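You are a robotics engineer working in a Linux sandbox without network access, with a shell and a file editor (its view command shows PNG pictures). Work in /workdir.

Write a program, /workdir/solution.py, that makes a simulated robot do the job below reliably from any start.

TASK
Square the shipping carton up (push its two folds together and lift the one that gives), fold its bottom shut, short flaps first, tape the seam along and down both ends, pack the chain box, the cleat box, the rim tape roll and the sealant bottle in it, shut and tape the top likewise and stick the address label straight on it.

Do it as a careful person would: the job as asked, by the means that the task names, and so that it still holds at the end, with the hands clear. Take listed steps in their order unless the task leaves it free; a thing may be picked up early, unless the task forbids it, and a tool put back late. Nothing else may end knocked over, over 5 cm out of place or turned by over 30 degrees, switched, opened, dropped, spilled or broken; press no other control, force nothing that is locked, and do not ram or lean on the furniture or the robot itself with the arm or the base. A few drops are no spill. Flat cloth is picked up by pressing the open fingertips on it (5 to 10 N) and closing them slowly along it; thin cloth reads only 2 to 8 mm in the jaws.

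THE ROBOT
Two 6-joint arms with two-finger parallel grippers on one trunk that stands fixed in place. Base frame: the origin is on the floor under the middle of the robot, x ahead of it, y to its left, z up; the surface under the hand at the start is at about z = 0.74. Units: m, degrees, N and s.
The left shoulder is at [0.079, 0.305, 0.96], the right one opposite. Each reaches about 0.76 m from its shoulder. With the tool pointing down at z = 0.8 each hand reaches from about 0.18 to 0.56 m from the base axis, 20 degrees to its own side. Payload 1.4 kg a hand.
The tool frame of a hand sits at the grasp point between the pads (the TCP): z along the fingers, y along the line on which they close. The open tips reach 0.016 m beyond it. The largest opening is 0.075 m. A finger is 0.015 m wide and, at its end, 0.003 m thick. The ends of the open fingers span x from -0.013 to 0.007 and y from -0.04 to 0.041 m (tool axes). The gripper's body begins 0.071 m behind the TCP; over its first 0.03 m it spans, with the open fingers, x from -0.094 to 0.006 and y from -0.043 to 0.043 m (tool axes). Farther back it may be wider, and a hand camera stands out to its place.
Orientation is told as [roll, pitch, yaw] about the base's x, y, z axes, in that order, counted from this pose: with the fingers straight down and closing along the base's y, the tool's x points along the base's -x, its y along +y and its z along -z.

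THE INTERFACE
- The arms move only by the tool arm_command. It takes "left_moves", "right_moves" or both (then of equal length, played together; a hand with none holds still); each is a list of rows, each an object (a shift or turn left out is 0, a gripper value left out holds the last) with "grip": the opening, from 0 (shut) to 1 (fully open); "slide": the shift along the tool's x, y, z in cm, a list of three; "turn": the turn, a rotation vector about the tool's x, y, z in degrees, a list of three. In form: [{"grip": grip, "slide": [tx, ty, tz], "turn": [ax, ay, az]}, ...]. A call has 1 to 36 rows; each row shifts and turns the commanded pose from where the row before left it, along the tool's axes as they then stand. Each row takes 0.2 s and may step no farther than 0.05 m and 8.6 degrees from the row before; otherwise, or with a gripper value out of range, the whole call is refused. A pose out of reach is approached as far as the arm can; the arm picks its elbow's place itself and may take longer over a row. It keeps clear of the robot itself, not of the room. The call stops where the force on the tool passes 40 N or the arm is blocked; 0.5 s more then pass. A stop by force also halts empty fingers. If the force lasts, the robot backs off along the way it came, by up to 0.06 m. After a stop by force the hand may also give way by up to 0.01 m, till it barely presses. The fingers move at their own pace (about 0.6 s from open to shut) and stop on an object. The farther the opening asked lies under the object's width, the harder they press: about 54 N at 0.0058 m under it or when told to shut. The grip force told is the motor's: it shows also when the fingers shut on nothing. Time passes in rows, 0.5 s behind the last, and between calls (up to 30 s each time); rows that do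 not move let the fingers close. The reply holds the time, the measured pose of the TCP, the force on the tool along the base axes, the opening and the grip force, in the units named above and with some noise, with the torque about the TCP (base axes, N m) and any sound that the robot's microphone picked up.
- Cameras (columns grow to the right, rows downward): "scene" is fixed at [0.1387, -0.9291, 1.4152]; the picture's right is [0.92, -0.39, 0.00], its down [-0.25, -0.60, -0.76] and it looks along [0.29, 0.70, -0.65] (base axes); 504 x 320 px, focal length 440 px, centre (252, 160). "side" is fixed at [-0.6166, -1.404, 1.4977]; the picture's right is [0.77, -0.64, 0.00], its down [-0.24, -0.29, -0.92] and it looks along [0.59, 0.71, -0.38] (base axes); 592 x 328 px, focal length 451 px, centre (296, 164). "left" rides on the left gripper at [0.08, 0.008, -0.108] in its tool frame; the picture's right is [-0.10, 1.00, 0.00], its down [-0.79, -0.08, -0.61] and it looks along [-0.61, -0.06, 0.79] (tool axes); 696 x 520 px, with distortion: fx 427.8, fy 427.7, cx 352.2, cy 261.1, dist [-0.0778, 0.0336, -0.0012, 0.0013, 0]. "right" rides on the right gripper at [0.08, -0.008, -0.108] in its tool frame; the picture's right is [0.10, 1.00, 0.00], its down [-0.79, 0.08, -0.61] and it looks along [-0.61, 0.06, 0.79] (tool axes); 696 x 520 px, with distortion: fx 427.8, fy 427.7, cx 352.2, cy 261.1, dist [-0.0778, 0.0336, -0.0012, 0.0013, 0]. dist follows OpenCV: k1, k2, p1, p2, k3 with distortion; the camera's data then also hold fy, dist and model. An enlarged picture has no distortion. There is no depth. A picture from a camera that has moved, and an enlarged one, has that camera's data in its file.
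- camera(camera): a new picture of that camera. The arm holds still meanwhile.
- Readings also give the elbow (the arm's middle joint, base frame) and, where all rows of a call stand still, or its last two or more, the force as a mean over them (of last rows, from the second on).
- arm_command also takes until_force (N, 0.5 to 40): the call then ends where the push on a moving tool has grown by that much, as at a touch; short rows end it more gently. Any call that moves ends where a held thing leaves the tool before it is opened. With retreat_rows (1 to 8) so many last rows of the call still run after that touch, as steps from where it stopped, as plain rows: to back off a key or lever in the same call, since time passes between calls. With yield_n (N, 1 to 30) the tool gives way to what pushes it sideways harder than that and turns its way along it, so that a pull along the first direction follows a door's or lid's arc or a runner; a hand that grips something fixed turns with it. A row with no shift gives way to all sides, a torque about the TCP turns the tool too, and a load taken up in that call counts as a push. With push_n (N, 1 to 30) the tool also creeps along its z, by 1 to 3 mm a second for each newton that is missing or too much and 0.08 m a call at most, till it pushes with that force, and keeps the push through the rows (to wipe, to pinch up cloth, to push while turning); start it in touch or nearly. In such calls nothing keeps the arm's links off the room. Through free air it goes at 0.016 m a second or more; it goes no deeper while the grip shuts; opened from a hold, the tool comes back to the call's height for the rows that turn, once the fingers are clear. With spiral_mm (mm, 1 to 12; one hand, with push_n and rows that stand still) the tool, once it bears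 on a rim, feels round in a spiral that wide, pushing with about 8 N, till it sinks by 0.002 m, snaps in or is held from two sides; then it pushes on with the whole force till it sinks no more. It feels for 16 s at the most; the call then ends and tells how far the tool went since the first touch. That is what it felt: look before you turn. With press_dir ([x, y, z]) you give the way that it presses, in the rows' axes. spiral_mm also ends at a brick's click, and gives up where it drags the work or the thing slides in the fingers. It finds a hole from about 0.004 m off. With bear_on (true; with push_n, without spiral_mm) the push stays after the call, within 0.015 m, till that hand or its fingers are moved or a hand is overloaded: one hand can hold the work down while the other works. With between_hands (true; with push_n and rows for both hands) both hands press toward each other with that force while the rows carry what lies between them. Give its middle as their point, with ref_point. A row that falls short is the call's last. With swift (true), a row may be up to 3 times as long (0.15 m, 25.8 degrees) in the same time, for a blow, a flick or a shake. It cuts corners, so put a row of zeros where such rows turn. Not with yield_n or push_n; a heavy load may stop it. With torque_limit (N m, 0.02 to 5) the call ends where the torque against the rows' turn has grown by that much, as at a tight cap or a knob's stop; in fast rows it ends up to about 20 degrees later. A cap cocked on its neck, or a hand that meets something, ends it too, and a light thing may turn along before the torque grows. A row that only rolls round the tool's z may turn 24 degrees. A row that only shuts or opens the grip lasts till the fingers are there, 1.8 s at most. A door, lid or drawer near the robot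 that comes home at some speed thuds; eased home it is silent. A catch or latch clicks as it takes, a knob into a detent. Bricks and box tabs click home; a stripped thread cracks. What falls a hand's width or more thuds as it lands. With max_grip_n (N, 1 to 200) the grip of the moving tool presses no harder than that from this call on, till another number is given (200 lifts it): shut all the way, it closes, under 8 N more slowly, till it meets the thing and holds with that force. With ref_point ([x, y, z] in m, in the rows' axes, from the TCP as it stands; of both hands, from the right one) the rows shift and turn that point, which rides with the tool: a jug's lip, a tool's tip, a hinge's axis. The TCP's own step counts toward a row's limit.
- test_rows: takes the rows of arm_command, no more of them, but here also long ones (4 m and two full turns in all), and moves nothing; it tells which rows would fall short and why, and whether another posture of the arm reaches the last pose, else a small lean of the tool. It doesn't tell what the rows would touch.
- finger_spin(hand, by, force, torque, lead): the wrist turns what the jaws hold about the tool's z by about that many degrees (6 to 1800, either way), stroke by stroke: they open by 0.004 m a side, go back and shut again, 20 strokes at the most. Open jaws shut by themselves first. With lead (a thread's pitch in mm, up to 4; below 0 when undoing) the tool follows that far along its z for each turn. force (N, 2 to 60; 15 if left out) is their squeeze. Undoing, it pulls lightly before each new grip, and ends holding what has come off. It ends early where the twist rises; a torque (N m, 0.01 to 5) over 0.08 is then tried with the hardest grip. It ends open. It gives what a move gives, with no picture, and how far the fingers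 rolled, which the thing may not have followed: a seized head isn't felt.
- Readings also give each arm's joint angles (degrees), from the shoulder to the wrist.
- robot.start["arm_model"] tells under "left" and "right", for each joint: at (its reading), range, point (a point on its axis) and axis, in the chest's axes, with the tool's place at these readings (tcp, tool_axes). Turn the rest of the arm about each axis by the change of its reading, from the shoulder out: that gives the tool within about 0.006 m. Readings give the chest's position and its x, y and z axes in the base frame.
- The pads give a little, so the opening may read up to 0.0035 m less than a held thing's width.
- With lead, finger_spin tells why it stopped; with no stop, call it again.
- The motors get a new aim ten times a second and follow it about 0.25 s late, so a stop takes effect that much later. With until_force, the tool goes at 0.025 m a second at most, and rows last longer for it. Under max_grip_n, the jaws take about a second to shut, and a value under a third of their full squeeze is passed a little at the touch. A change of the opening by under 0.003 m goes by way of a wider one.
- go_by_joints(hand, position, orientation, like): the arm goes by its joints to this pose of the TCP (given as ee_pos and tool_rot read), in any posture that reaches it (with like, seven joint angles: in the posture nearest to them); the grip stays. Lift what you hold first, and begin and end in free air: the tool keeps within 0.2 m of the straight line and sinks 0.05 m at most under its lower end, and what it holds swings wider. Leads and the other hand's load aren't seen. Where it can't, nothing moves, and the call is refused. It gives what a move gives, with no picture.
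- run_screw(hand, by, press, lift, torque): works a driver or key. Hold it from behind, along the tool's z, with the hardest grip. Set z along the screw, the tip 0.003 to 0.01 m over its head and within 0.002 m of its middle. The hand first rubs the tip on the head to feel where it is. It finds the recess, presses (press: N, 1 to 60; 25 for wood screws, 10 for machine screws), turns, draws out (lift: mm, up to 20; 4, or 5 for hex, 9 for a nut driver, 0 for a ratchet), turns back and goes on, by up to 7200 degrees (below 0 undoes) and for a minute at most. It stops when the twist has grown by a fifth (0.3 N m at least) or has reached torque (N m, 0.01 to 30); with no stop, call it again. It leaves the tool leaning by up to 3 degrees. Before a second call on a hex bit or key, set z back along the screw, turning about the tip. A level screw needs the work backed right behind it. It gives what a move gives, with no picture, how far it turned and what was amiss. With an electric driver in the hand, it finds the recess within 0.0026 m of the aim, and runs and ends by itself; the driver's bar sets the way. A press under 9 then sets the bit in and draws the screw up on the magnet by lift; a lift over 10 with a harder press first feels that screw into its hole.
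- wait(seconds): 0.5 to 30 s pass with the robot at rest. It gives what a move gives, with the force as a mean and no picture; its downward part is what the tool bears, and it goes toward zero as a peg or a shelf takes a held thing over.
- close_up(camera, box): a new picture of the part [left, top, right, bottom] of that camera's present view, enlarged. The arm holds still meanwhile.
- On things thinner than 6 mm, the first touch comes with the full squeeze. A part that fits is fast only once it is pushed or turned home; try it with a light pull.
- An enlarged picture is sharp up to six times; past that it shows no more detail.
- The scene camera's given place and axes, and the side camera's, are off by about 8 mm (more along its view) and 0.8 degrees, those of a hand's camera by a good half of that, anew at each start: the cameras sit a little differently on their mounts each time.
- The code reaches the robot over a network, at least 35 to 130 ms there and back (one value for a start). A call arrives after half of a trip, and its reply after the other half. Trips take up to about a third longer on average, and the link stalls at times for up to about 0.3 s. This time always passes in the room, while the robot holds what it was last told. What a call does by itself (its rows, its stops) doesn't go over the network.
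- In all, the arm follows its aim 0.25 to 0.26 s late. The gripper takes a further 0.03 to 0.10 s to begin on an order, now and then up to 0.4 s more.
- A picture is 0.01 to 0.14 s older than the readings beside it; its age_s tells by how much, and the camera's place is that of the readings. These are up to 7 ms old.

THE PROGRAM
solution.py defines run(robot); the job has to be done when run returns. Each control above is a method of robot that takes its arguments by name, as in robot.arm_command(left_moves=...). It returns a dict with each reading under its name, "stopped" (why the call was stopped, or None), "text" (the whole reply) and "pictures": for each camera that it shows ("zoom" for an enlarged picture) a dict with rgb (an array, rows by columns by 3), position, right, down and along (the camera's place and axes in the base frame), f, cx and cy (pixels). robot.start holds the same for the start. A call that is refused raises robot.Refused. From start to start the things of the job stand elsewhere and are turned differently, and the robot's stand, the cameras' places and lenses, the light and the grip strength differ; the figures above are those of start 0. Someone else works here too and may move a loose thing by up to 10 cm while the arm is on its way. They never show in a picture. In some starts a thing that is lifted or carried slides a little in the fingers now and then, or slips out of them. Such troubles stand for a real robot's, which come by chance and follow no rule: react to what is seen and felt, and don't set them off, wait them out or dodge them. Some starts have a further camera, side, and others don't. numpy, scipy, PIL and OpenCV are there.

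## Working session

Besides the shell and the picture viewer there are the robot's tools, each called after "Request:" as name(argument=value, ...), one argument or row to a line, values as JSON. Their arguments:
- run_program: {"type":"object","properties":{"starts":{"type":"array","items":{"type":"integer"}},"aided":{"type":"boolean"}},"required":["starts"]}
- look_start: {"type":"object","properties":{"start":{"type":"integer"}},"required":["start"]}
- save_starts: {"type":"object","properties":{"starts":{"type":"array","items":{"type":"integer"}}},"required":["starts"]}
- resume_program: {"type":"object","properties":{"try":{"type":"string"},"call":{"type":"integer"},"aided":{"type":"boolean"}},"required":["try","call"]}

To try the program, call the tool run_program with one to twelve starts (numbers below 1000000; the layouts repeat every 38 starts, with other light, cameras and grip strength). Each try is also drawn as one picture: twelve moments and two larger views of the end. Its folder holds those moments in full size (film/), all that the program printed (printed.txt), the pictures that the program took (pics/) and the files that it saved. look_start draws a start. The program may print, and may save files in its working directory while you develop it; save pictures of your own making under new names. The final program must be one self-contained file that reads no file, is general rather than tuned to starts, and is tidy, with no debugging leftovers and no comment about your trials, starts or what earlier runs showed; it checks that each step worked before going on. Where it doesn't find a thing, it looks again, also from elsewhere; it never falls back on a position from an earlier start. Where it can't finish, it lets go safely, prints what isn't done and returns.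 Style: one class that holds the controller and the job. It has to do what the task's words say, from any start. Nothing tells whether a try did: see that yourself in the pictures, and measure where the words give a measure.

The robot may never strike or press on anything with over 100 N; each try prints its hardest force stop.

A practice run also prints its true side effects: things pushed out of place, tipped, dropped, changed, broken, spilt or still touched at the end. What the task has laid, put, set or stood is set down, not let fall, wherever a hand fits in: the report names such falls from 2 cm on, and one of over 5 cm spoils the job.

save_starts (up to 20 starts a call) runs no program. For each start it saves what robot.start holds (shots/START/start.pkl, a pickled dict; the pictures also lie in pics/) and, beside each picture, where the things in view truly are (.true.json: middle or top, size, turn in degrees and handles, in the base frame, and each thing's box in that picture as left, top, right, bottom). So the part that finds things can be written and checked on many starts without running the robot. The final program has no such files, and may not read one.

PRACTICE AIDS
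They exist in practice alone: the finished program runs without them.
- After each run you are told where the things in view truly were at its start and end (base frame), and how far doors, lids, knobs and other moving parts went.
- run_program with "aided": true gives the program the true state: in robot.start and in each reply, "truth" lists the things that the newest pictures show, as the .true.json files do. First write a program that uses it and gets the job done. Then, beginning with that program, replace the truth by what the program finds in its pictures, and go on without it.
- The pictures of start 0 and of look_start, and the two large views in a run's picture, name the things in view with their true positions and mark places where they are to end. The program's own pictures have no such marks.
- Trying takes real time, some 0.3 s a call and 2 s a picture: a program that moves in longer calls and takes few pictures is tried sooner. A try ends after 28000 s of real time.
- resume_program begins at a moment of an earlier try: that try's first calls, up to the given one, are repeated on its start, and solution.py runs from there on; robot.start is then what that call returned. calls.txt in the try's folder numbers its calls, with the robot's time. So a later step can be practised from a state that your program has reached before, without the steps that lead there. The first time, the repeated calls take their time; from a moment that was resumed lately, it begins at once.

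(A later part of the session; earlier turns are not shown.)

```bash
cd /workdir && sed -n 1,97p job.py && sed -n 409,722p job.py
```

```text
"""Erects a shipping carton, tapes its bottom, packs it, tapes its top and labels it."""
import contextlib
import functools
import itertools
import math
from types import SimpleNamespace

import cv2
import numpy as np
from scipy.ndimage import gaussian_filter1d
from scipy.spatial.distance import cdist
from scipy.spatial.transform import Rotation

X, Y, Z = np.eye(3)
HANDS = ('left', 'right')
SIDE = {'left': 1, 'right': -1}
NONE = np.zeros(3)

# Arm: link lengths, joint ranges, joint stiffness (N m per radian), how far the links bend, unread, for each degree that
# a motor gives, and how much each joint moves the hand.
UPPER, FORE, WRIST, PALM, ASIDE, CRANK = 0.264, 0.2521, 0.074, 0.1663, 0.044, 13.77
LOW = np.array([-148., -88, 2, -88, 2, -118])
HIGH = np.array([173., 118, 175, 88, 178, 118])
FLEX = np.array([0.14, 0.14, 0.14, 0.05, 0.07, 0.07])
STIFFNESS = np.array([80, 80, 80, 10, 10, 10]) / (1 + FLEX)
SWAY = np.array([1, 1, 0.8, 0.5, 0.4, 0.2])
# How far a joint (degrees) and the hand (metres) may trail the command before the arm counts as blocked.
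TRAIL, LEAD = 14.5, 0.125
# Balls around the wrist's motor and the forearm: metres along the motor's axis, shares of the wrist and of the forearm, radius.
ARM_BALLS = np.array([[0.04, 0, 0, 0.035], [0.068, 0, 0, 0.035], *([0, 1, share / 5, 0.045] for share in range(6))])
# The plate that carries the arms, and the mast on it: centre, axes, half sizes.
TRUNK = [(np.array([0.04, 0, 0.8]), np.eye(3), np.array([0.125, 0.45, 0.065])), (np.array([-0.05, 0, 1.3]), np.eye(3), np.array([0.04, 0.04, 0.5]))]
DOWN = np.diag([-1., 1, -1])
SPAN, TIP, CORNER = 0.075, np.array([-0.003, 0, 0.016]), np.array([0.005, 0.003, 0.016])

# Carton: half length and half width between the walls' middles, length of a short wall, wall height, flap length, thickness.
LONG, SHORT, GABLE, WALL, FLAP, BOARD = 0.105, 0.0765, 0.15, 0.106, 0.075, 0.003
TABLE, CELL, CARD_SPACING = 0.74, 0.005, 0.72
TABLE_TOP = np.array([0.6, 0, TABLE - 0.05]), np.eye(3), np.array([0.45, 1.5, 0.05])
SPOT, SEAM = np.array([0.41, -0.15, TABLE]), 135
HANDOVER = np.array([0.34, 0.05, TABLE])
FLAPS = (('left', False), ('right', False), ('left', True), ('right', True))

# Squaring: the height of the flat carton's upper layer, the jaws' opening for the risen fold, and the push by the walls' angle.
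UPPER_LAYER, FORK = 0.01, 0.016
PUSHES = {8: (17.5,), 16: (16.5,), 25: (15,), 36: (12,), 48: (9.5,), 64: (7,), 80: (5.5,), 95: (5,)}

# How the hands lean (see tool, told from the seam) while they fold the flaps, by the flaps' angle.
SHORT_LEANS = {'left': {0: (-40, 0, 0), 100: (-48, 0, 0), 150: (-24, -2, 0)},
               'right': {0: (12, 33, 136), 100: (22, 18, 136), 135: (26, 16, 148), 150: (20, 15, 152)}}
LONG_LEANS = {'left': {0: (-46, -26, -26), 90: (-42, -22, -26)}, 'right': {0: (5, 48, 130), 90: (5, 47, 145)}}
PIVOT_LEANS = {'left': [(-50, 0, -45)], 'right': [(24, 42, 0), (24, 42, -30), (14, 48, -15), (14, 48, -40), (4, 54, -30)]}

# Standing up: share of the way and of the turn, lift, tilt of the carton, pitch of the hand.
STANDING_UP = ((0, 0, 0, 0, 30), (0.05, 0, 0, 15, 33), (0.25, 0.1, 0.01, 30, 42), (0.6, 0.5, 0.015, 42, 53),
               (1, 1, 0.012, 52, 63), (1, 1, 0, 62, 68), (1, 1, 0, 78, 74), (1, 1, 0, 90, 80))
# Laying down: the fingertips' place across the seam, their height, their squeeze and their distance from the walls.
LAYING_DOWN = ((-0.04, 0.118, 0), (-0.04, 0.118, 6), (-0.03, 0.17, 6), (-0.015, 0.2, 6), (0.015, 0.195, 6), (0.03, 0.116, 6),
               (0.03, 0.118, 0), (0.03, 0.13, 0, 0.03))

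# Goods: half sizes and weight.
GOODS = {'chain box': (np.array([0.0525, 0.025, 0.014]), 2), 'cleat box': (np.array([0.035, 0.0225, 0.013]), 0.8),
         'rim tape roll': (np.array([0.028, 0.028, 0.0135]), 0.3), 'sealant bottle': (np.array([0.018, 0.018, 0.037]), 0.6)}
ROUND = ('rim tape roll', 'sealant bottle')
# How they go in: the fingertips' place along and across the seam and their height, the hand's turn and lean there, the style
# of the grasp (see hold) and the width in the jaws. The roll lies on the chain box, and the bottle is held by its cap.
PACKING = {'chain box': ((-0.043, 0.012, 0.035), (181, 21, -12), (21, 0, 0, 0), 0.05),
           'cleat box': ((0.074, 0.018, 0.046), (-17, 25, 4), (-3, 0, 0.02, 0), 0.045),
           'rim tape roll': ((-0.006, 0.012, 0.066), (182, 2, -2), (2, 0, 0.002, 0), 0.056),
           'sealant bottle': ((-0.005, -0.05, 0.068), (100, 9, -4), (9, 0, 0.002, 0.024), 0.02)}
# Styles of taking them and of setting them down upright: when they are upright, tipped over lengthwise, or on their side.
STYLES = ([((lean, sideways, offset), (lean, 0, offset, 0.001))
           for lean, offset in ((0, 0), (-15, 0), (15, 0), (-30, 0), (-45, -0.005)) for sideways in (0, -15, 15, -30, 30, -42, 42)],
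          [((-45, 0), (45, 0, 0, -0.005)), ((38, 0), (-52, 0, 0, 0.002))],
          [((lean, 0), (lean, sideways, 0, 0.03)) for lean in (0, -15, 15) for sideways in (-50, 50)])

# Tape gun, in its own axes (x from the handle to the roller, z up as it lies): where it is held, its roller and its bulk.
GUN_GRASP, ROLLER, ROLLER_RADIUS = np.array([-0.07, -0.017, 0]), np.array([0.1415, -0.051, 0]), 0.012
GUN_HOLD = Rotation.from_euler('xy', [180, -25], degrees=True).as_matrix()
# The handle's lead by the length of the tape's way from the seam's middle.
GUN_TILTS = {-0.04: (15,), 0: (22,), 0.035: (30,), 0.07: (43,), 0.095: (50,)}
GUN_STYLES = ((0, 25), (180, -35), (0, 10), (180, -45), (0, -10), (0, -30))
GUN_BALLS = np.array([[-0.14, -0.017, 0, 0.02], [-0.11, -0.017, 0, 0.02], [-0.04, -0.017, 0, 0.02], [0.036, 0.009, 0, 0.058],
                      [0.1, -0.025, 0, 0.03], [0.1415, -0.051, -0.016, 0.015], [0.1415, -0.051, 0.016, 0.015]])

# Label: the fingertips' distance from its middle and their height, as they peel it off and as they lay it on.
PEELING = ((0.082, 0.005), (0.057, 0), (0.042, 0), (0.045, 0.01), (0.052, 0.04), (0.062, 0.09))
LAYING = ((0.011, 0.09), (0.011, 0.07), (0.024, 0.055), (0.034, 0.035), (0.039, 0.011))

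# Colours: hue angle and its leeway, and half of the usual strength, in the plane of log(red / green) and log(blue / green).
COLOURS = {'brown': (-55, 20, 0.26), 'orange': (-60, 20, 0.5), 'yellow': (-79, 12, 0.7), 'red': (-3, 25, 0.55), 'blue': (140, 28, 0.4),
           'green': (-150, 30, 0.35)}
# How far a camera's model may be off: joints (degrees), mount (mm and degrees) and the arm's base (mm).
ARM_DOUBT = np.array([0.6, 0.5, 0.5, 2.7, 1.6, 3, 0.8, 0.4, 1.2, 0.3, 0.3, 0.3, 11, 4, 4])
FIXED_DOUBT = np.array([0, 0, 0, 0, 0, 0, 10, 10, 10, 0.7, 0.7, 0.7, 0, 0, 0])


class Packer:
    """The controller of both arms and the steps of the job."""

    def __init__(self, robot):
        self.robot = robot
        self.reading = robot.start
        self.errors = {camera: np.zeros(15) for camera in (*HANDS, *robot.start['pictures'])}
        self.mount = dict.fromkeys(HANDS, NONE)
        self.point = {hand: TIP for hand in HANDS}
        self.load = {hand: (0, NONE) for hand in HANDS}
        self.cargo = {hand: np.zeros((0, 4)) for hand in HANDS}
        self.things, self.held, self.lenses = {}, {}, {}
        self.fixtures = [TABLE_TOP]
        self.front = self.bare = self.gun_home = self.former = self.seen_at = None
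        self.adrift, self.lost, self.undone = set(), set(), []
        self.heard, self.failures, self.strips = '', 0, 0
        self.random = np.random.default_rng(0)
        self.sent = {hand: self.read_pose(hand) for hand in HANDS}
        self.goal = {hand: (*self.pose(hand), NONE) for hand in HANDS}

    # ---- arms ----

    def call(self, control, **arguments):
        try:
            reply = getattr(self.robot, control)(**arguments)
        except self.robot.Refused as refusal:
            raise Trouble(f'the robot refused a move: {refusal}') from refusal
        self.heard += ''.join(line for line in reply.get('text', '').splitlines() if 'heard' in line)
        if 'left_ee_pos' in reply:
            self.reading = reply
        return reply

    def read_pose(self, hand):
        turned = Rotation.from_euler('xyz', self.reading[hand + '_tool_rot'], degrees=True)
        return np.array(self.reading[hand + '_ee_pos']), turned.as_matrix() @ DOWN

    def opening(self, hand):
        return self.reading[hand + '_grip_width']

    def joints(self, hand):
        q = inverse(hand, *self.read_pose(hand))[0]
        return q + self.errors[hand][:6] - FLEX * wrap(inverse(hand, *self.sent[hand])[0] - q)

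    def place(self, hand, q):
        """Working point and tool axes at these joint angles."""
        _, _, tcp, axes = forward(hand, q)
        return tcp + self.errors[hand][12:] / 1000 + axes @ self.point[hand], axes

    def pose(self, hand):
        return self.place(hand, self.joints(hand))

    def solve(self, hand, point, axes):
        return inverse(hand, point - axes @ self.point[hand] - self.errors[hand][12:] / 1000, axes)

    def margin(self, hand, poses):
        return min(self.solve(hand, *pose[:2])[1] for pose in poses)

    def work_with(self, hand, point):
        """Makes another point, given in tool axes, the one that poses refer to."""
        at, axes, force = self.goal[hand]
        self.goal[hand] = (at + axes @ (point - self.point[hand]), axes, force)
        self.point[hand] = point

    def levers(self, hand, q):
        """Joint torques per newton at the working point, and those that bear the load."""
        points, joint_axes, tcp, axes = forward(hand, q)
        weight, centre = self.load[hand]
        return (np.cross(joint_axes, tcp + axes @ self.point[hand] - points),
                np.cross(joint_axes, tcp + axes @ centre - points)[:, 2] * weight)

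    def aim(self, hand, point, axes, force):
        """The pose to command so that the soft joints hold the hand here, pressing with force."""
        q, _ = self.solve(hand, point, axes)
        levers, bearing = self.levers(hand, q)
        trail = np.clip(np.degrees((levers @ force + bearing) / STIFFNESS), -TRAIL, TRAIL)
        trail /= max(np.linalg.norm(np.radians(trail) @ levers) / LEAD, 1)
        return forward(hand, np.clip(q - self.errors[hand][:6] + trail, LOW + 1, HIGH - 1))[2:]

    def felt(self, hand):
        """The force with which the hand presses, from how far its joints trail the command."""
        q = self.joints(hand)
        levers, bearing = self.levers(hand, q)
        trail = inverse(hand, *self.sent[hand])[0] + self.errors[hand][:6] - q
        trust = 1 / np.array([0.4, 0.6, 0.6, 0.12, 0.08, 0.05])
        return np.linalg.lstsq(levers * trust[:, None], (np.radians(trail) * STIFFNESS - bearing) * trust, rcond=None)[0]

    @staticmethod
    def between(starts, ends, step, swing):
        """Cuts the ways of the hands from one pose and force to the next into equally many pieces."""
        turns = {hand: turn_between(starts[hand][1], ends[hand][1]) for hand in ends}
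        count = max(max(np.linalg.norm(ends[hand][0] - starts[hand][0]) / step, np.linalg.norm(turns[hand]) / swing,
                        np.linalg.norm(ends[hand][2] - starts[hand][2]) / 3) for hand in ends)
        count = max(int(np.ceil(count - 1e-6)), 1)
        return [{hand: (starts[hand][0] * (1 - a) + ends[hand][0] * a,
                        starts[hand][1] @ spin(turns[hand] * a),
                        starts[hand][2] * (1 - a) + ends[hand][2] * a) for hand in ends}
                for a in np.arange(1, count + 1) / count]

    def move(self, ways, step=0.03, swing=7, grip=None):
        """Plays lists of (point, axes, force) for one or both hands."""
        rows = {hand: [] for hand in ways}
        for stage in zip(*ways.values()):
            ends = {hand: (np.asarray(s[0], float), s[1], np.asarray(s[2], float) if len(s) > 2 else NONE)
                    for hand, s in zip(ways, stage)}
            for piece in self.between(self.goal, ends, step, swing):
                self.goal.update(piece)
                aims = {hand: (*self.aim(hand, *piece[hand]), NONE) for hand in ways}
                for row in self.between({hand: (*self.sent[hand], NONE) for hand in ways}, aims, min(1.3 * step, 0.049), 8.5):
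                    for hand, (tcp, axes, _) in row.items():
                        before, before_axes = self.sent[hand]
                        rows[hand].append({'slide': (before_axes.T @ (tcp - before) * 100).tolist(),
                                           'turn': turn_between(before_axes, axes).tolist()})
                        self.sent[hand] = tcp, axes
        for hand, opening in (grip or {}).items():
            rows[hand][0]['grip'] = opening
        for first in range(0, max(map(len, rows.values())), 36):
            self.act('arm_command', **{hand + '_moves': rows[hand][first:first + 36] for hand in ways})

    def act(self, control, **arguments):
        """Runs a control that moves the arms, and makes sure that it got through."""
        reply = self.call(control, **arguments)
        why = reply['stopped'] or 'out of reach' * ('out of reach' in reply['text'])
        if why or any(self.opening(hand) < 0.005 for hand in self.held):
            self.recover(why)
            raise Trouble(f'the arms stopped: {why or "the jaws are empty"}')

    def recover(self, why):
        """After a stop, works out from the motors' effort where the hands are now commanded to be."""
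        self.call('wait', seconds=1)
        self.adrift = set(HANDS)
        for hand in HANDS:
            q = inverse(hand, *self.read_pose(hand))[0]
            points, joint_axes, tcp, _ = forward(hand, q)
            effort = (np.cross(joint_axes, tcp - points) @ self.reading[hand + '_wrist_force']
                      + joint_axes @ self.reading[hand + '_ft_torque'])
            self.sent[hand] = forward(hand, q - np.degrees(effort / STIFFNESS) / (1 + FLEX))[2:]
            if f'({hand} hand): the held thing left' in why or hand in self.held and self.opening(hand) < 0.005:
                self.unload(hand)
            self.goal[hand] = (*self.pose(hand), self.felt(hand))

    def go(self, hand, point, axes=None, force=NONE, **options):
        self.move({hand: [(point, self.goal[hand][1] if axes is None else axes, force)]}, **options)

    def shift(self, hand, by, **options):
        point, axes, force = self.goal[hand]
        self.go(hand, point + by, axes, force, **options)

    def lag(self, hand, way):
        """How far the hand lags behind its goal along this way, and the force that would make up for it."""
        lag = (self.goal[hand][0] - self.pose(hand)[0]) @ way
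        return lag, lag / np.sum((self.levers(hand, self.joints(hand))[0] @ way) ** 2 / STIFFNESS)

    def settle(self, hand, within=0.002):
        """Makes up for sag and friction till the hand is where it is meant to be."""
        for _ in range(3):
            point, axes, force = self.goal[hand]
            miss = point - self.pose(hand)[0]
            if not within < np.linalg.norm(miss) < 0.03:
                break
            levers = self.levers(hand, self.joints(hand))[0]
            self.go(hand, point, axes, force + np.linalg.solve(levers.T @ (levers / STIFFNESS[:, None]) + np.eye(3) / 2500, miss))

    def grip(self, hand, opening, force=200):
        self.act('arm_command', **{hand + '_moves': [{'grip': min(opening, 1)}]}, max_grip_n=force)

    def obstacles(self, *but):
        offset = np.mean([self.errors[hand][12:] for hand in HANDS], axis=0) / 1000
        trunk = [(centre + offset, axes, half) for centre, axes, half in TRUNK]
        return stack(self.fixtures + trunk + [box for name, pose in self.things.items() if name not in but for box in bounds(name, pose)])

    def body(self, hand, opening=None):
        return np.vstack([hand_balls(self.opening(hand) if opening is None else opening), self.cargo[hand]])

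    def balls(self, hand, q, body):
        return arm_balls(hand, q, body) + [*self.errors[hand][12:] / 1000, 0]

    def other_arm(self, hand):
        other = HANDS[hand == 'left']
        q = self.solve(other, *self.goal[other][:2])[0]
        return np.vstack([self.balls(other, q, self.body(other)), pillar(other, q)])

    def room(self, hand, q, body, boxes, other):
        """How far the arm keeps from the boxes, from the other arm and from itself."""
        balls = self.balls(hand, q, body)
        return min(box_gaps(balls, boxes).min(), ball_gap(balls, other), ball_gap(balls[:len(body) + 3], pillar(hand, q)))

    def fit(self, hand, poses, body, boxes):
        """How well the hand fits at these poses, its very tips on the table if need be: millimetres of room or degrees of reach."""
        solved = [self.solve(hand, *pose[:2]) for pose in poses]
        margin = min(margin for _, margin in solved) - 4
        if margin < 0:
            return margin - 50
        lift = np.outer(np.r_[body[:, 3] < 0.003, np.zeros(len(ARM_BALLS))], [0, 0, 0.01, 0])
        return min(margin, *(box_gaps(self.balls(hand, q, body) + lift, boxes).min() * 1000 for q, _ in solved))

    def route(self, hand, end):
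        """Joint angles along a way from the hand's goal to the joint angles end that keeps clear of everything."""
        def room(q):
            return self.room(hand, q, body, boxes, other), forward(hand, q)[2]

        def clear(way, wanted):
            for q in way[self.random.permutation(len(way))]:
                gap, at = room(q)
                if gap < min(wanted, *(g - 0.002 + 0.25 * np.linalg.norm(at - p) for g, p in ends)):
                    return False
            return True

        def through(knots):
            return np.vstack([np.linspace(a, b, 2 + int(np.abs((b - a) * SWAY).max() / 1.5))[1:] for a, b in zip(knots, knots[1:])])

        body, boxes, other = self.body(hand), self.obstacles(), self.other_arm(hand)
        start = self.solve(hand, *self.goal[hand][:2])[0]
        ends = [room(start), room(end)]
        for wanted in (0.03, 0.015, 0.005):
            best, shortest = None, np.inf
            for attempt in range(1500):
                stops = [[], [0.5], [0.1, 0.9], [0.05, 0.5, 0.95]][attempt and 1 + attempt % 3]
                spread = min(0.03 * attempt + 2, 25) / SWAY
                knots = [start, *(np.clip(start + (end - start) * a + self.random.normal(0, spread * min(a, 1 - a) ** 0.5),
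                                          LOW + [8, 8, 30, 8, 12, 8], HIGH - [8, 8, 8, 8, 12, 8]) for a in stops), end]
                length = np.linalg.norm(np.diff(knots, axis=0) * SWAY, axis=1).sum()
                if length < shortest and clear(through(knots), wanted):
                    best, shortest, found = through(knots), length, attempt
                if best is not None and (found == 0 or attempt > found + 150):
                    break
            if best is not None:
                return best
        raise Trouble(f'the {hand} arm finds no clear way')

    def travel(self, hand, point, axes, grip=None):
        """Goes through free air to this pose; the jaws close before the way, or open after it."""
        end, margin = self.solve(hand, np.asarray(point, float), axes)
        if margin < -3:
            raise Trouble(f'the {hand} arm cannot reach far enough')
        wider = 0 if grip is None else grip * SPAN - self.opening(hand)
        if wider < -0.002:
            self.grip(hand, grip)
        self.move({hand: [self.place(hand, q) for q in self.route(hand, end)[::-2][::-1]]}, step=0.045, swing=8)
        if hand in self.adrift or np.linalg.norm(self.pose(hand)[0] - point) > 0.02:
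            tcp, axes = self.sent[hand]
            self.act('go_by_joints', hand=hand, position=tcp.tolist(),
                     orientation=Rotation.from_matrix(axes @ DOWN).as_euler('xyz', degrees=True).tolist())
            self.adrift.discard(hand)
        if wider > 0.002:
            self.grip(hand, grip)

    def rest(self, hand):
        """Takes the hand off to its side, out of the other's way and out of the cameras' sight."""
        self.work_with(hand, TIP)
        point = np.array([0.05, 0.58 * SIDE[hand], 0.98])
        if hand in self.adrift or np.linalg.norm(self.goal[hand][0] - point) > 0.01:
            self.travel(hand, point, tool(90 * SIDE[hand], 0, 0, 180))

    def take(self, grasp):
        """Takes a thing with this grasp, or a little higher if the jaws meet a wider part, and lifts it."""
        hand = grasp.hand
        self.rest(HANDS[hand == 'left'])
        self.work_with(hand, TIP)
        self.travel(hand, grasp.pose[0] - grasp.way, grasp.pose[1], grip=grasp.opening / SPAN)
        point, axes = grasp.pose = self.glance(grasp.name, hand)(*grasp.pose)
        if self.margin(hand, [(point + Z * 0.06, axes)]) < -3:
            raise Trouble(f'the {grasp.name} lies too far off for this grasp')
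        self.go(hand, point - grasp.way * 0.42, axes, step=0.012)
        self.settle(hand)
        self.shift(hand, grasp.way * 0.42, step=0.008)
        self.grip(hand, 0, grasp.squeeze)
        for _ in range(2):
            if self.opening(hand) > grasp.width + 0.004:
                self.grip(hand, grasp.opening / SPAN)
                self.shift(hand, Z * 0.004)
                self.grip(hand, 0, grasp.squeeze)
        if abs(self.opening(hand) - grasp.width + 0.001) > 0.008:
            raise Trouble(f'the {grasp.name} is not in the jaws as it should be')
        grasp.lying, self.held[hand] = self.things.pop(grasp.name), grasp
        self.load[hand], self.cargo[hand] = grasp.load, grasp.cargo
        self.go(hand, point + Z * 0.07, step=0.015)

    def put(self, hand, point, axes, over=0.06, leeway=0.035):
        """Sets down what the hand holds, coming in from over this pose, and draws back."""
        def above(up):
            """The pose this far above, leaning outwards by what the wrist cannot bend."""
            q = self.solve(hand, point + Z * up, axes)[0]
            return point + Z * up, turn(forward(hand, q)[1][3], -0.6 * max(q[3] - HIGH[3] + 7, 0)) @ axes

        grasp = self.held[hand]
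        self.work_with(hand, TIP)
        self.travel(hand, *above(over))
        self.settle(hand)
        for up in np.linspace(over, 0.015, int(over / 0.04) + 1)[1:]:
            self.go(hand, *above(up), self.goal[hand][2], step=0.012)
            if np.linalg.norm(self.pose(hand)[0] - self.goal[hand][0]) > leeway:
                raise Trouble(f'something is in the way of the {grasp.name}')
        self.settle(hand)
        self.shift(hand, -Z * 0.015, step=0.006)
        self.unload(hand)
        self.move({hand: [self.goal[hand]]}, step=0.01, grip={hand: (self.opening(hand) + grasp.play) / SPAN})
        self.move({hand: [above(over * 0.6), above(over)] if grasp.name in GOODS else [(point - axes[:, 2] * 0.08, axes)]}, step=0.012)

    def put_back(self, hand):
        grasp = self.held[hand]
        self.put(hand, *(grasp.home or grasp.pose))

    def unload(self, hand):
        """Notes that the hand holds nothing any more, and that what it held is somewhere below."""
        if hand in self.held:
            grasp, (point, axes) = self.held.pop(hand), self.pose(hand)
            middle = point + axes @ (grasp.load[1] - self.point[hand])
            turned = azimuth(axes[:, 1]) - azimuth(grasp.pose[1][:, 1])
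            self.things[grasp.name] = np.r_[middle[:2], grasp.lying[2], grasp.lying[3] + turned, grasp.lying[4:]]
            self.lost.add(grasp.name)
        self.load[hand], self.cargo[hand] = (0, NONE), np.zeros((0, 4))

    # ---- seeing ----
```

```bash
cd /workdir && sed -n 1795,1923p job.py; cat dev.py
```

```text
    def stick_label(self):
        """Peels the label off by its loose end, lays it along the seam on one flap and presses it on."""
        def ways(slant, pitch, side):
            peel, lay = (frame(on * cos(pitch) - Z * sin(pitch), cross(on, Z) * side) @ turn(Y, slant) for on in (ahead, -way))
            peel = [(fed[:3] - ahead * back + Z * up, peel) for back, up in PEELING]
            lay = [(place + way * along + Z * up, lay) for along, up in LAYING]
            room = min(self.fit('left', peel[:3], hand_balls(0.03), boxes), self.fit('left', peel[3:] + lay, hand_balls(0), boxes), 7)
            return room - abs(slant) / 20 - abs(pitch - 35) / 4 + self.failures * self.random.random(), peel, lay

        self.ready(4)
        fed = self.look_for('address label', swing=60)
        top, seam = self.carton
        ahead, way = heading(fed[3] + 90), heading(seam)
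        place = top + Z * 0.0015 + heading(seam - 90) * 0.037
        boxes = stack([*zip(*self.obstacles('address label')), bounds('address label', fed)[1]])
        _, peel, lay = max(itertools.starmap(ways, itertools.product(range(-45, 46, 9), range(28, 57, 7), (1, -1))), key=lambda option: option[0])
        self.travel('left', *peel[0], grip=0.4)
        shifted = self.glance('address label', 'left')
        peel = [shifted(*pose) for pose in peel]
        self.go('left', *peel[1], step=0.008)
        self.settle('left')
        if np.linalg.norm(self.pose('left')[0] - peel[1][0]) > 0.007:
            raise Trouble('the left hand does not get to the label')
        self.shift('left', peel[2][0] - peel[1][0], step=0.005)
        self.grip('left', 0)
        self.move({'left': peel[3:]}, step=0.005)
        self.cargo['left'] = np.array([[*(TIP + Z * 0.03), 0.045], [*(TIP + Z * 0.06), 0.045]])
        self.travel('left', *lay[0])
        self.cargo['left'] = np.zeros((0, 4))
        self.settle('left')
        self.move({'left': [(*pose, self.goal['left'][2]) for pose in lay[1:]]}, step=0.004)
        dabbing = tool(seam, 25, 18, 150)
        self.travel('right', place - way * 0.005 + Z * 0.03, dabbing, grip=0)
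        self.move({'right': [(place - way * 0.005 + Z * 0.003, dabbing), (place - way * 0.005, dabbing, -Z * 5)]}, step=0.005)
        self.grip('left', 0.12)
        self.shift('left', way * 0.025 + Z * 0.008, step=0.004)
        self.shift('left', way * 0.04 + Z * 0.04, step=0.01)
        self.rest('left')
        for along, across in block((0, 0.042, -0.042), (-0.022, 0.022), [0])[:, :2]:
            at = place + way * along + heading(seam - 90) * across
            self.move({'right': [(self.goal['right'][0] + Z * 0.015, dabbing), (at + Z * 0.015, dabbing), (at, dabbing),
                                 (at, dabbing, -Z * 6)]}, step=0.006)
            self.call('wait', seconds=0.5)
        self.go('right', at + Z * 0.04, step=0.01)

    def label_slant(self):
        """How far the label on the carton is turned from the seam, or None if none shows there."""
        top, seam = self.carton
        with contextlib.suppress(Trouble):
            stuck = self.look_for('loose label', [np.r_[top + Z * 0.0015 + heading(seam - 90) * 0.037, seam + 90, 0, 0]], 30)
            if np.linalg.norm(stuck[:2] - top[:2]) < 0.09:
                return abs(wrap(stuck[3] - seam - 90, 180))
        return None

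    def label(self):
        slant = self.label_slant() if self.failures else None
        if slant is None:
            self.stick_label()
            slant = self.label_slant()
        if slant is None:
            raise Trouble('the label is not on the carton')
        if slant > 8:
            self.undone.append('get the label straight')

    # ---- the job ----

    def back_off(self, hand):
        """Opens the jaws if they pinch something, and draws the hand back and up; out of the carton, straight up."""
        point, axes, _ = self.goal[hand]
        ways = [Z * 0.05]
        if hand not in self.held:
            self.unload(hand)
            ways.insert(0, -axes[:, 2] * 0.04)
            if self.reading[hand + '_grasp_force'] > 3 and self.opening(hand) > 0.001:
                self.grip(hand, self.opening(hand) / SPAN + 0.2)
        if 'carton' in self.things and (np.abs((point - self.carton[0]) @ turn(Z, self.carton[1]))[:2] < [LONG, SHORT]).all():
            ways = [Z * 0.03] * int((self.carton[0][2] + FLAP + 0.07 - point[2]) / 0.03)
        for by in ways:
            if self.margin(hand, [(self.goal[hand][0] + by, axes)]) > 2:
                with contextlib.suppress(Trouble):
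                    self.shift(hand, by, step=0.015)

    def let_go(self):
        """Eases off, puts back what the hands hold and takes them away."""
        with contextlib.suppress(Trouble):
            self.move({hand: [self.pose(hand)] for hand in HANDS}, step=0.01)
        for hand in HANDS:
            self.back_off(hand)
        for hand in sorted(HANDS, key=lambda hand: hand in self.held):
            if hand in self.held:
                self.put_back(hand)
            self.rest(hand)

    def steps(self):
        short, long = functools.partial(self.ready, 2), functools.partial(self.ready, 4)
        return [('look over the table', self.survey), ('make room', self.clear), ('square the carton up', self.square),
                ('stand it on its head', self.ready), ('fold the short bottom flaps', short), ('fold the long bottom flaps', long),
                ('tape the bottom', self.tape), ('turn the carton over', self.turn_over),
                *((f'pack the {name}', functools.partial(self.pack, name)) for name in GOODS),
                ('fold the short top flaps', short), ('fold the long top flaps', long), ('tape the top', self.tape),
                ('stick the label on', self.label)]

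    def attempt(self, title, step):
        """Tries a step a few times, clearing up after each failure; tells whether it is done."""
        for self.failures in range(6):
            try:
                if self.failures:
                    self.let_go()
                    self.find_lost()
                step()
                return True
            except Trouble as trouble:
                print(f'Trying to {title}: {trouble}')
        return False

    def run(self):
        steps = self.steps()
        while steps and self.attempt(*steps[0]):
            steps.pop(0)
        for _ in range(3):
            with contextlib.suppress(Trouble):
                self.let_go()
                break
        self.undone += [title for title, _ in steps]
        print('Not done: ' + ', '.join(self.undone) if self.undone else 'The carton is packed, taped and labelled.')


def run(robot):
    Packer(robot).run()
"""practice wrapper: logging, truth, resume"""
import os; os.environ['OMP_NUM_THREADS']=os.environ['OPENBLAS_NUM_THREADS']='1'
import sys,time,pickle,traceback,copy; sys.path.insert(0,'/workdir')
from job import *
import job
cv2.setNumThreads(1)
np.set_printoptions(precision=3,suppress=True,linewidth=200)
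_log=open('log.txt','w')
_tr=open('trace.txt','w')
def trace(*a): _tr.write(' '.join(str(x) for x in a)+'\n'); _tr.flush()
def log(*a): _log.write(' '.join(str(x) for x in a)+'\n'); _log.flush(); trace(*a)
job.print=log
def loads(path):
    out=[]
    with open(path,'rb') as f:
        while True:
            try: out.append(pickle.load(f))
            except EOFError: return out
def dump(name,x):
    with open(name,'ab') as f: pickle.dump(x,f)
mm=lambda v:np.round(np.asarray(v)*1000).astype(int).tolist()
class Dev(Packer):
    spoil=None; loud=(); first=0; last=99; tries=4
    def __init__(s,robot,resume=None,**kw):
        s.truth={}; s.now={}; s.n=0; s.index=0; s.step=''
        super().__init__(robot)
        if resume:
            name,f,*new=resume; s.__dict__.update(pickle.load(open(f'/workdir/runs/{name}/state{f}.pkl','rb'))); s.first=(new or [f])[0]
            if s.gun_home is None: s.gun_home=s.things.get('tape gun')
            if s.former is None and 'carton' in s.things: s.former=s.things['carton'].copy()
            log('resumed',s.t,robot.start.get('t'))
        s.t0=time.time(); s.__dict__.update(kw); s.learn(robot.start); pickle.dump(robot.start,open('start.pkl','wb'))
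    def learn(s,r):
        if 'truth' in r:
            s.now={t['name'].replace('shipping carton ',''):t for t in r['truth']}; s.truth.update(s.now)
    def call(s,control,**kw):
        prev={k:v for k,v in s.reading.items() if k not in('pictures','truth')}; r=super().call(control,**kw); s.n+=1; s.learn(r)
        if r.get('stopped') and 'left the tool' not in r['stopped']: log('   STOP',r['text'].replace('\n',' | ')[:900],*[(h,mm(s.read_pose(h)[0]),np.round(inverse(h,*s.read_pose(h))[0])) for h in HANDS]); dump('stops.pkl',(s.n,control,kw,{k:v for k,v in r.items() if k not in('pictures','truth')},prev,s.sent))
        if control=='go_by_joints': log('   resync',kw['hand'],r.get('stopped'))
        return r
    def steps(s): s.index=s.first; return super().steps()[s.first:s.last+1]
    def attempt(s,title,step):
        s.t=s.reading['t']; s.step=title
        pickle.dump({k:v for k,v in s.__dict__.items() if k not in('robot','reading','now','loud','last','tries','fits','spoil')},open(f'state{s.index}.pkl','wb'))
        log('== %d %s [call %d, t %.0f, real %.0f, cpu %.0f]'%(s.index,title,s.n,s.t,time.time()-s.t0,time.process_time())); count=[0]
        def wrapped():
            count[0]+=1
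            if count[0]>s.tries: raise SystemExit
            try: step()
            except Trouble as e: log('   !! TROUBLE',[f'{f.name}:{f.lineno}' for f in traceback.extract_tb(e.__traceback__) if 'job.py' in f.filename]); s.report('at',HANDS); s.angles(); raise
        ok=super().attempt(title,wrapped); s.angles(); s.index+=1
        if s.index>s.last: s.t=s.reading['t']; pickle.dump({k:v for k,v in s.__dict__.items() if k not in('robot','reading','now','loud','last','tries','fits','spoil')},open(f'state{s.index}.pkl','wb')); log('== end call',s.n)
        return ok
    def let_go(s):
        try: super().let_go()
        except Trouble as e: log('   !! LET_GO',e,[f'{f.name}:{f.lineno}' for f in traceback.extract_tb(e.__traceback__) if 'job.py' in f.filename]); raise
    def run(s):
        try: super().run()
        except SystemExit: log('gave up')
        except Exception: log(traceback.format_exc())
        import resource; log('finished t %.0f real %.0f cpu %.0f mem %d'%(s.reading['t'],time.time()-s.t0,time.process_time(),resource.getrusage(0).ru_maxrss//1024))
    def line(s,tag,hands):
        t='   [%d] %s'%(s.n,tag)
        for h in hands:
            p,R=s.pose(h); g=s.goal[h]
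            t+=' |%s %s e%s a%.0f F%s'%(h[0],mm(p),mm(p-g[0]),np.linalg.norm(turn_between(R,g[1])),np.round(s.felt(h)).astype(int).tolist())+(' w%.0f'%(s.opening(h)*1000) if s.opening(h)>.0005 else '')
        for l in s.reading.get('text','').split('\n'):
            if l and not l.startswith(('t:','left_','right_','chest','left joints','right joints','stops so far','stopped in')): t+=' // '+l[:90]
        return t.replace(', ',' ')
    def report(s,tag,hands): log(s.line(tag,hands))
    def move(s,ways,*a,**kw):
        super().move(ways,*a,**kw); f=sys._getframe(1); names=[]
        while f.f_code.co_name in('go','shift','travel','move','settle','roll','lead','unrolls','hop','take_round','rest','push','<listcomp>'): names.append(f.f_code.co_name); f=f.f_back
        fn=f.f_code.co_name
        if 'rest' in names or fn=='peer': return
        if s.spoil and s.spoil(s,fn,f): s.spoil=None; raise Trouble('spoilt on purpose')
        if fn=='lay_strip' and s.load['right'][0]>4 and 'right' in ways: return s.gun()
        g=lambda *ks:' '+' '.join('%s%.0f'%(k[0],s.now[k]['now']) for k in ks if k in s.now)
        end='top' if s.index>7 else 'bottom'
        trace(s.line(fn+':%d'%f.f_lineno,ways)+(g('right wall') if fn in('open_up','bend_over') else g(*[k+' '+end+' flap' for k in('left','right','back','front')]) if fn in('fold','hold_down') else ''))
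    def angles(s):
        t=' '.join('%s=%.0f'%(k[0]+k.split()[1][0].upper(),v['now']) for k,v in sorted(s.now.items(),key=lambda a:a[0].split()[1:]+a[0].split()[:1]) if 'now' in v and k.split()[0] in('left','right','front','back'))
        c=s.now.get('shipping carton'); log('       ',t,c and (mm(c['centre']),c['yaw'],c['tilt']))
    def view_of(s,camera,picture):
        v=super().view_of(camera,picture); v.n=s.n
        if s.n: dump('views.pkl',(s.n,camera,{k:x for k,x in picture.items() if k!='rgb'},{k:x for k,x in s.reading.items() if k not in('pictures','truth')}))
        return v
    def refine(s,*a,**k):
        r=super().refine(*a,**k); s.fits=getattr(s,'fits',[])[-20:]+[r]
        f=sys._getframe(1).f_code.co_name
        if f=='<genexpr>' and sys._getframe(2).f_code.co_name=='glance' and (r.share>.5 or (a[1]==s.things[a[0]]).all()): f='glance'
        if f in('glance','check_unmoved','check'):
            s.note(a[0],a[3],[a[1]],()); s.show(f,r,len(a[3]))
        return r
    offset=NONE
    def versus(s,name,pose):
        t=s.truth.get({'tape gun':'red tape gun','flat carton':'shipping carton','carton':'shipping carton','loose label':'address label'}.get(name,name))
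        if not t: return ''
        if name=='carton':
            A=axes_of(pose); d=min((pose[:3]+A@(k*SHORT*(Y*cos(pose[7])+X*sin(pose[7]))+Z*(pose[6]+WALL/2)+Y*pose[8]/2)-t['centre'] for k in(1,-1)),key=np.linalg.norm)
        else: d=pose[:3]-t['centre']
        return 'err %s %.1f'%(mm(d-s.offset),0 if name in ROUND else wrap(pose[3]-t['yaw'],180))+(' tilt %s'%t['tilt'] if t.get('tilt') and name!='carton' else '')
    def note(s,name,views,guesses,a):
        dump('finds.pkl',dict(n=s.n,name=name,views=[(v.n,v.camera) for v in views],guesses=guesses,args=a,things=copy.deepcopy(s.things),errors=dict(s.errors),mount=s.mount,fixtures=s.fixtures,truth=s.truth))
    def show(s,tag,f,n):
        pose=f.pose
        log(('   [%d] %s %s %dv %.2f/%d u%.1f %s %.0f %s %s'%(s.n,tag,f.name,n,f.share,f.visible,1000*f.unsure,mm(pose[:3]),pose[3],np.round(pose[7:]*np.r_[1,1000,1,1,1,1]).astype(int).tolist() if f.name=='carton' else 'TIPPED%s'%pose[4:] if f.name in GOODS and pose[4:].any() else '',s.versus(f.name,pose))).replace(', ',' '))
    def find(s,name,views,guesses,*a):
        s.fits=[]; s.note(name,views,guesses,a); ok=super().find(name,views,guesses,*a)
        s.show('found' if ok else 'MISSED',max(s.fits,key=lambda f:f.worth),len(views)); s.fits=[]
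        return ok
    def calibrate(s,*a):
        f=super().calibrate(*a); s.show('calib',f,len(a[1])); return f
    def recalibrate(s,*a):
        super().recalibrate(*a)
        if 'shipping carton' in s.truth: s.offset=(s.things['flat carton'][:3]-s.truth['shipping carton']['centre'])*[1,1,0]
        log('   recalib',mm(s.offset),*[np.round(s.errors[h][[0,1,2,3,4,5,12,13,14]],1).tolist() for h in HANDS]); log('   ',*[k.split()[-2 if 'box' in k else -1]+s.versus(k,p)[3:].replace(', ',' ') for k,p in s.things.items()])
    def map_table(s,v):
        super().map_table(v); log('   front %.3f'%s.front); cv2.imwrite('bare.png',np.clip(s.bare[::-1,::-1]*4000,0,255).astype(np.uint8))
    def take(s,g):
        log('   take',g.hand,g.name,mm(g.pose[0]),'open',mm(g.opening),'worth %.1f'%g.worth); super().take(g)
    def put(s,hand,point,*a):
        log('   put',hand,s.held[hand].name,mm(point)); super().put(hand,point,*a)
    def shows_inside(s,name):
        def tracer(f,ev,arg):
            if f.f_code.co_name!='shows_inside' or 'job.py' not in f.f_code.co_filename: return None
            if ev=='return' and 'window' in f.f_locals:
                L=f.f_locals; v=L['view']; k=(np.linalg.norm(L['place'][0]-L['floor'].mean(0))/v.focal[0])**2*1e6
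                top,seam=s.carton; w=lambda t:mm((np.array(t['centre'])+s.offset-np.r_[top[:2],TABLE])@np.column_stack([heading(seam),heading(seam-90),Z]))
                log(('   [%d] inside %s %s %dv %s | %s'%(s.n,name,arg,len(L['views']),[int(k*((colour_map(v,SHAPES[g][0])>.3)&(L['window']*v.free>0)).sum()) for g in GOODS],
                    ' '.join('%s%s %.0f/%s'%(g[:2],w(s.now[g]),wrap(s.now[g]['yaw']-seam,180),s.now[g].get('tilt',0)) for g in GOODS if g in s.now and max(np.abs(w(s.now[g])))<110))).replace(', ',' '))
            return tracer
        sys.settrace(tracer)
        try: return super().shows_inside(name)
        finally: sys.settrace(None)
    def true_roller(s):
        g=s.now.get('red tape gun')
        if not g: return None
        c=np.array(g['centre']); h=np.array(g['handles'][0]); G0=s.pose('right')[1]@GUN_HOLD.T
        gz=G0[:,2]; v=h-c; v=unit(v-gz*(v@gz)); gx=turn(gz,-np.degrees(np.arctan2(.017,.09)))@-v
        return c+np.column_stack([gx,cross(gz,gx),gz])@ROLLER+s.offset
    def gun(s):
        r=s.true_roller(); top,seam=s.carton; f=lambda p:mm([(p-top)@heading(seam),(p-top)@heading(seam-90),p[2]-top[2]]); F=s.felt('right')
        trace(('   [%d] roller goal %s read %s true %s F %s %s'%(s.n,f(s.goal['right'][0]),f(s.pose('right')[0]),None if r is None else f(r),np.round([F@heading(seam),F@heading(seam-90),F[2]]).astype(int).tolist(),''.join(l[6:] for l in s.reading['text'].split('\n') if 'heard' in l))).replace(', ',' '))
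    def taped(s):
        def tracer(f,ev,arg):
            if f.f_code.co_name!='taped' or 'job.py' not in f.f_code.co_filename: return None
            if ev=='return' and 'seen' in f.f_locals: L=f.f_locals; log('   tape',''.join('#' if a else 'x' if b else '.' for a,b in zip(L['shown'],L['seen'])))
            return tracer
        sys.settrace(tracer)
        try: return super().taped()
        finally: sys.settrace(None)
    def sight_roller(s):
        def tracer(f,ev,arg):
            if f.f_code.co_name!='sight_roller' or 'job.py' not in f.f_code.co_filename: return None
            if ev=='return' and 'off' in f.f_locals:
                L=f.f_locals; log('   [%d] sight match %.2f seen %s off %s edge %s slit %.2f at %s'%(s.n,L['match']/L['band'].var()/L['band'].size,mm(L['seen']),mm(L['off']),mm(L['up'][L['edge']]),L['slit'].max(),mm(L['middle']))); s.gun()
                cv2.imwrite('sight%d.png'%s.n,sample(L['view'].rgb,L['spots'])[...,::-1])
            return tracer
        sys.settrace(tracer)
        try: return super().sight_roller()
        finally: sys.settrace(None)

def layout(robot):
    import json,glob
    c=[t for t in robot.start['truth'] if t['name']=='shipping carton'][0]['centre']
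    def d(n):
        t=[t for t in json.load(open(f'/workdir/shots/{n}/pics/000_scene.true.json'))['things'] if t['name']=='shipping carton'][0]
        return np.linalg.norm(np.array(t['centre'])-c)
    return min(range(38),key=d)

def which(robot,*options):
    t=robot.start['t']
    return min(options,key=lambda o:abs(pickle.load(open(f'/workdir/runs/{o[0]}/state{o[1]}.pkl','rb'))['t']-t))
```

```bash
cd /workdir && sed -n 907,1096p job.py
```

```text
    def picture(self, hand):
        return self.view_of(hand, self.call('camera', camera=hand)['pictures'][hand])

    def overviews(self, points):
        """Enlarged pictures of these points from the fixed cameras."""
        views = []
        for camera in sorted(set(self.lenses) - set(HANDS)):
            lens = self.lenses[camera]
            spots, size = pixels(lens, self.camera_place(lens), points), np.array(lens.free.shape[::-1])
            if ((spots > 0) & (spots < size)).all(1).any():
                half = size * np.clip(1.25 * max(np.ptp(spots, axis=0) / size), 0.2, 1) / 2
                middle = np.clip((spots.max(0) + spots.min(0)) / 2, half, size - half)
                box = np.r_[middle - half, middle + half].round().astype(int).tolist()
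                views.append(self.view_of(camera, self.call('close_up', camera=camera, box=box)['pictures']['zoom']))
        return views

    def peer(self, hand, points, others=(), but=None):
        """Pictures these points from a place that is clear of everything and unlike those of the other views."""
        lens, body, other = self.lenses[hand], self.body(hand, SPAN), self.other_arm(hand)
        boxes, screens, middle = self.obstacles(), self.obstacles(but), (points.max(0) + points.min(0)) / 2
        now, taken = self.solve(hand, *self.goal[hand][:2])[0], [view.joints for view in others if view.camera == hand]
        near, options = 0.17 + 0.4 * np.linalg.norm(np.ptp(points, axis=0)), []
        for slant, bearing, roll, tilt, distance in self.random.uniform([0, 0, 0, 8, near], [60, 360, 360, 22, near + 0.15], (1500, 5)):
            ray = heading(bearing) * sin(slant) - Z * cos(slant)
            eye, camera = middle - ray * distance, frame(ray, heading(roll)) @ turn(X, -tilt)
            axes = camera @ lens.axes.T
            pose = eye + axes @ (self.point[hand] - lens.position), axes
            q, margin = self.solve(hand, *pose)
            if margin > 10:
                shown = (sample(lens.free, pixels(lens, (eye, camera), points)[None]) > 0).mean()
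                novelty = min([70, *(np.linalg.norm((q - old) * SWAY ** 0.5) for old in taken)])
                options.append((shown + 0.008 * novelty - 0.0015 * np.linalg.norm((q - now) * SWAY), q, pose, eye))
        best = None, -np.inf
        for worth, q, pose, eye in sorted(options, key=lambda option: -option[0]):
            if worth > best[1] and self.room(hand, q, body, boxes, other) > 0.045:
                worth -= hidden(points + Z * 0.005, eye, screens).mean() + (ball_gap(np.linspace([*middle, 0.03], [*eye, 0], 12), other) < 0)
                best = max(best, (pose, worth), key=lambda option: option[1])
        if best[0] is None:
            return []
        self.travel(hand, *best[0], grip=1)
        return [self.picture(hand)]

    def find(self, name, views, guesses, reach=0.12, swing=180):
        """Looks for a thing in these views, around the guesses at its pose, and notes where it is; tells whether it was found."""
        best = None
        for rank, guess in enumerate(guesses):
            doubt = doubt_of(name, guess)
            if name == 'card':
                searched = self.search_card(guess, views, reach)
            else:
                searched = self.search(name, guess, views, reach, range(-swing, swing + 1, 6) if doubt[3] else [0])
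                searched = self.search(name, searched, views, 0.04, range(-6, 7, 3) if doubt[3] else [0])
            for start in [guess, searched] + ([searched + np.r_[NONE, 180, 0, 0]] if name.endswith('box') else []):
                fit = self.refine(name, start, doubt, views)
                fit.worth = fit.share - (fit.unsure > 0.003) - bool(rank) * (0.1 if name in GOODS else 0.02)
                best = fit if best is None or fit.worth > best.worth else best
            if best.share > 0.85 and name != 'carton':
                break
        if best.share < 0.55 or best.unsure > 0.003:
            return False
        self.things[name] = best.pose
        self.lost.discard(name)
        return True

    def look_for(self, name, guesses=None, swing=180):
        """Finds a thing that may have moved, from more and more places."""
        guesses, views = guesses or (postures(name, self.things[name]) if name in GOODS else [self.things[name]]), []
        points = solids(name, guesses[0])[0]
        points = points[::len(points) // 30 + 1]
        hands = ['right'] if name == 'tape gun' else HANDS if 'carton' in name else [HANDS[bool(guesses[0][1] < -0.1)]]
        for hand in set(HANDS) - set(hands):
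            self.rest(hand)
        for attempt in range(4):
            around = points + (points - guesses[0][:3]) * [1, 1, 0] * attempt * 0.04 / np.abs(points - guesses[0][:3]).max()
            for hand in hands:
                views += self.peer(hand, around, views, name)
            if attempt % 2 == 0:
                views += self.overviews(around)
            for some in [views] + [[view for view in views if view.camera in HANDS]] * (attempt % 2):
                if some and self.find(name, some, guesses, 0.12 + 0.1 * attempt, swing):
                    return self.things[name]
        raise Trouble(f'the {name} is not to be found')

    def shows_inside(self, name):
        """Whether one of the goods shows in the open carton, from one of a few places."""
        top, seam = self.carton
        floor = top + block((-0.07, 0, 0.07), (-0.04, 0, 0.04), [0.04 - WALL]) @ turn(Z, seam).T
        rim, views = top + block((-LONG, LONG), (-SHORT, SHORT), [0]) @ turn(Z, seam).T, []
        for _ in range(3):
            views += self.peer('right', floor, views)
            for view in views[-1:]:
                place, window = self.camera_place(view), np.zeros_like(view.free)
                paint(window, pixels(view, place, rim), 1)
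                shown = (cv2.blur(colour_map(view, SHAPES[name][0]), (5, 5)) > 0.25) & (window * view.free > 0)
                if shown.sum() * (np.linalg.norm(place[0] - floor.mean(0)) / view.focal[0]) ** 2 > 0.00015:
                    return True
        return False

    def find_lost(self):
        """Finds what has left the hands, on the table or else in the carton, where it counts as packed."""
        for name in sorted(self.lost):
            near = name in GOODS and 'carton' in self.things and np.linalg.norm((self.things[name] - self.things['carton'][:6])[:2]) < 0.18
            if near and self.shows_inside(name):
                del self.things[name]
                self.lost.discard(name)
            else:
                self.look_for(name)

    def glance(self, name, hand):
        """Finds a thing once more from where the hand is about to take it, and gives that as a turn and a shift of the hand."""
        before, views, aside = self.things[name], [self.picture(hand)], 0.012 * heading(azimuth(self.goal[hand][1][:, 1]))
        fit, *others = (self.refine(name, before + np.r_[aside * way, NONE], doubt_of(name, before) / 4, views) for way in (0, 1, -1))
        fit = max([fit, *(other for other in others if other.share > fit.share + 0.1)], key=lambda fit: fit.share)
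        if fit.share < 0.5 and fit.visible > 15:
            raise Trouble(f'the {name} is not where it was')
        after = self.things[name] = fit.pose
        turned = turn(Z, after[3] - before[3])
        return lambda point, axes: (np.r_[after[:2], before[2]] + turned @ (point - before[:3]), turned @ axes)

    def check_unmoved(self, name):
        """Makes sure that the carton is still there, now that the hands have come."""
        pose = self.things[name]
        fit = self.refine(name, pose, doubt_of(name, pose) / 3, [self.picture(hand) for hand in HANDS] + self.overviews(solids(name, pose)[0]))
        if fit.share < 0.4 or np.linalg.norm(fit.pose[:2] - pose[:2]) > 0.008:
            raise Trouble(f'the {name} is not where it was')

    def map_table(self, views):
        """Finds the table's front edge, and how far each spot of it is from things that are none of the job's."""
        cells = block(np.arange(0, 1, CELL), np.arange(-0.8, 0.8, CELL), [TABLE]).reshape(round(1 / CELL), -1, 3)
        bare, steps = np.zeros(cells.shape[:2], bool), []
        for view in views:
            spots = pixels(view, self.camera_place(view), cells)
            seen = sample(view.free, spots) > 250
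            logs = np.log(sample(view.rgb, spots) + 5.)
            tint = np.hypot(*(sample(part.astype(np.float32), spots) for part in view.tint))
            bare |= seen & (tint < 0.1) & (np.abs(logs.mean(2) - np.log(view.brightness + 5) + 0.1) < 0.35)
            steps.append(np.where(seen[2:] & seen[:-2], np.abs(logs[2:] - logs[:-2]).max(2).clip(0, 0.25), np.nan))
        steps, rows = np.array(steps), np.arange(round(0.1 / CELL), round(0.36 / CELL))
        self.front = (1 + rows[(np.nansum(steps, (0, 2)) / (np.isfinite(steps).sum((0, 2)) + 100))[rows].argmax()]) * CELL
        boxes = stack(box for name, pose in self.things.items() for box in bounds(name, pose))
        known = np.array([box_gaps(np.insert(row + Z * 0.01, 3, 0.02, axis=1), boxes) < 0 for row in cells])
        bare = cv2.morphologyEx((bare | known | (cells[..., 0] < self.front + 0.015)).astype(np.uint8), cv2.MORPH_CLOSE, np.ones((3, 3)))
        self.bare = cv2.distanceTransform(bare, cv2.DIST_L2, 5) * CELL

    def clutter_gap(self, balls):
        """How far those of the balls that are low over the table keep from other people's things."""
        low = balls[balls[:, 2] - balls[:, 3] < TABLE + 0.035]
        return (sample(self.bare, (low[None, :, 1::-1] + [0.8, 0]) / CELL)[0] - low[:, 3]).min() if len(low) else 1

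    def survey(self):
        """Pictures the table from many places, calibrates the arms and cameras, and finds everything."""
        if not self.lenses:
            for hand in HANDS:
                self.find_fingers(hand, self.robot.start['pictures'][hand])
            self.lenses = {camera: self.view_of(camera, picture) for camera, picture in self.robot.start['pictures'].items()}
        self.things, self.fixtures, views = {}, [TABLE_TOP], list(self.lenses.values())
        flat = self.search('flat carton', np.array([0.45, -0.2, TABLE, -90, 0, 0, 2]), views, 0.25, range(-60, 61, 6))
        corners = solids('flat carton', flat)[0][::3]
        card = np.array([corners[:, 0].max(), flat[1] - 0.05, TABLE, 0, -60, 0])
        self.fixtures = [(TABLE_TOP[0] + Z * 0.08, *TABLE_TOP[1:]), *(bounds('card', card + np.r_[Y * y, NONE])[0] for y in (-0.2, 0.2, 0.6))]
        self.rest('left')
        for _ in range(5):
            views += self.peer('right', corners, views)
        for _ in range(2):
            views += self.peer('right', block((0.33, 0.63), flat[1] - np.array([0.25, 0.45]), [TABLE]), views)
        self.rest('right')
        views += self.overviews(corners) + self.overviews(block((0.3, 0.8), (-0.6, 0.4), (TABLE, TABLE + 0.1)))
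        for _ in range(4):
            views += self.peer('left', corners, views)
        for y in (0.2, 0.3, 0.4, 0.5):
            views += self.peer('left', block((0.3, 0.45, 0.6), flat[1] + y + np.array([-0.1, 0.1]), [TABLE]), views)
        self.fixtures = [TABLE_TOP]
        fit = self.calibrate(flat, views)
        if fit.share < 0.5:
            raise Trouble('the flat carton is not to be found')
        self.things['flat carton'], self.goal = fit.pose, {hand: (*self.pose(hand), NONE) for hand in HANDS}
        guesses = {'card': (card + np.r_[0.04, np.zeros(5)], 0.2, 0), 'tape gun': ([0.48, flat[1] - 0.4, TABLE + 0.029, 0, 0, 0], 0.2, 180),
                   'address label': ([0.55, flat[1] + 0.3, TABLE + 0.075, -90, 0, 0], 0.22, 60),
                   **{name: ([0.45, flat[1] + 0.3, TABLE + half[2], 0, 0, 0], 0.26, 90) for name, (half, _) in GOODS.items()}}
        for name, (guess, reach, swing) in guesses.items():
            if not self.find(name, views, [np.array(guess)], reach, swing):
                self.look_for(name, [np.array(guess)], swing)
        self.recalibrate(views)
        self.gun_home = self.things['tape gun']
        self.fixtures += bounds('card', np.r_[self.things['card'][:3] + Y * CARD_SPACING, card[3:]])
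        self.map_table(views)

    # ---- the carton ----

    @property
```

```bash
cd /workdir && cp job.py tmp/job_079.py
```

```text
(no output)
```

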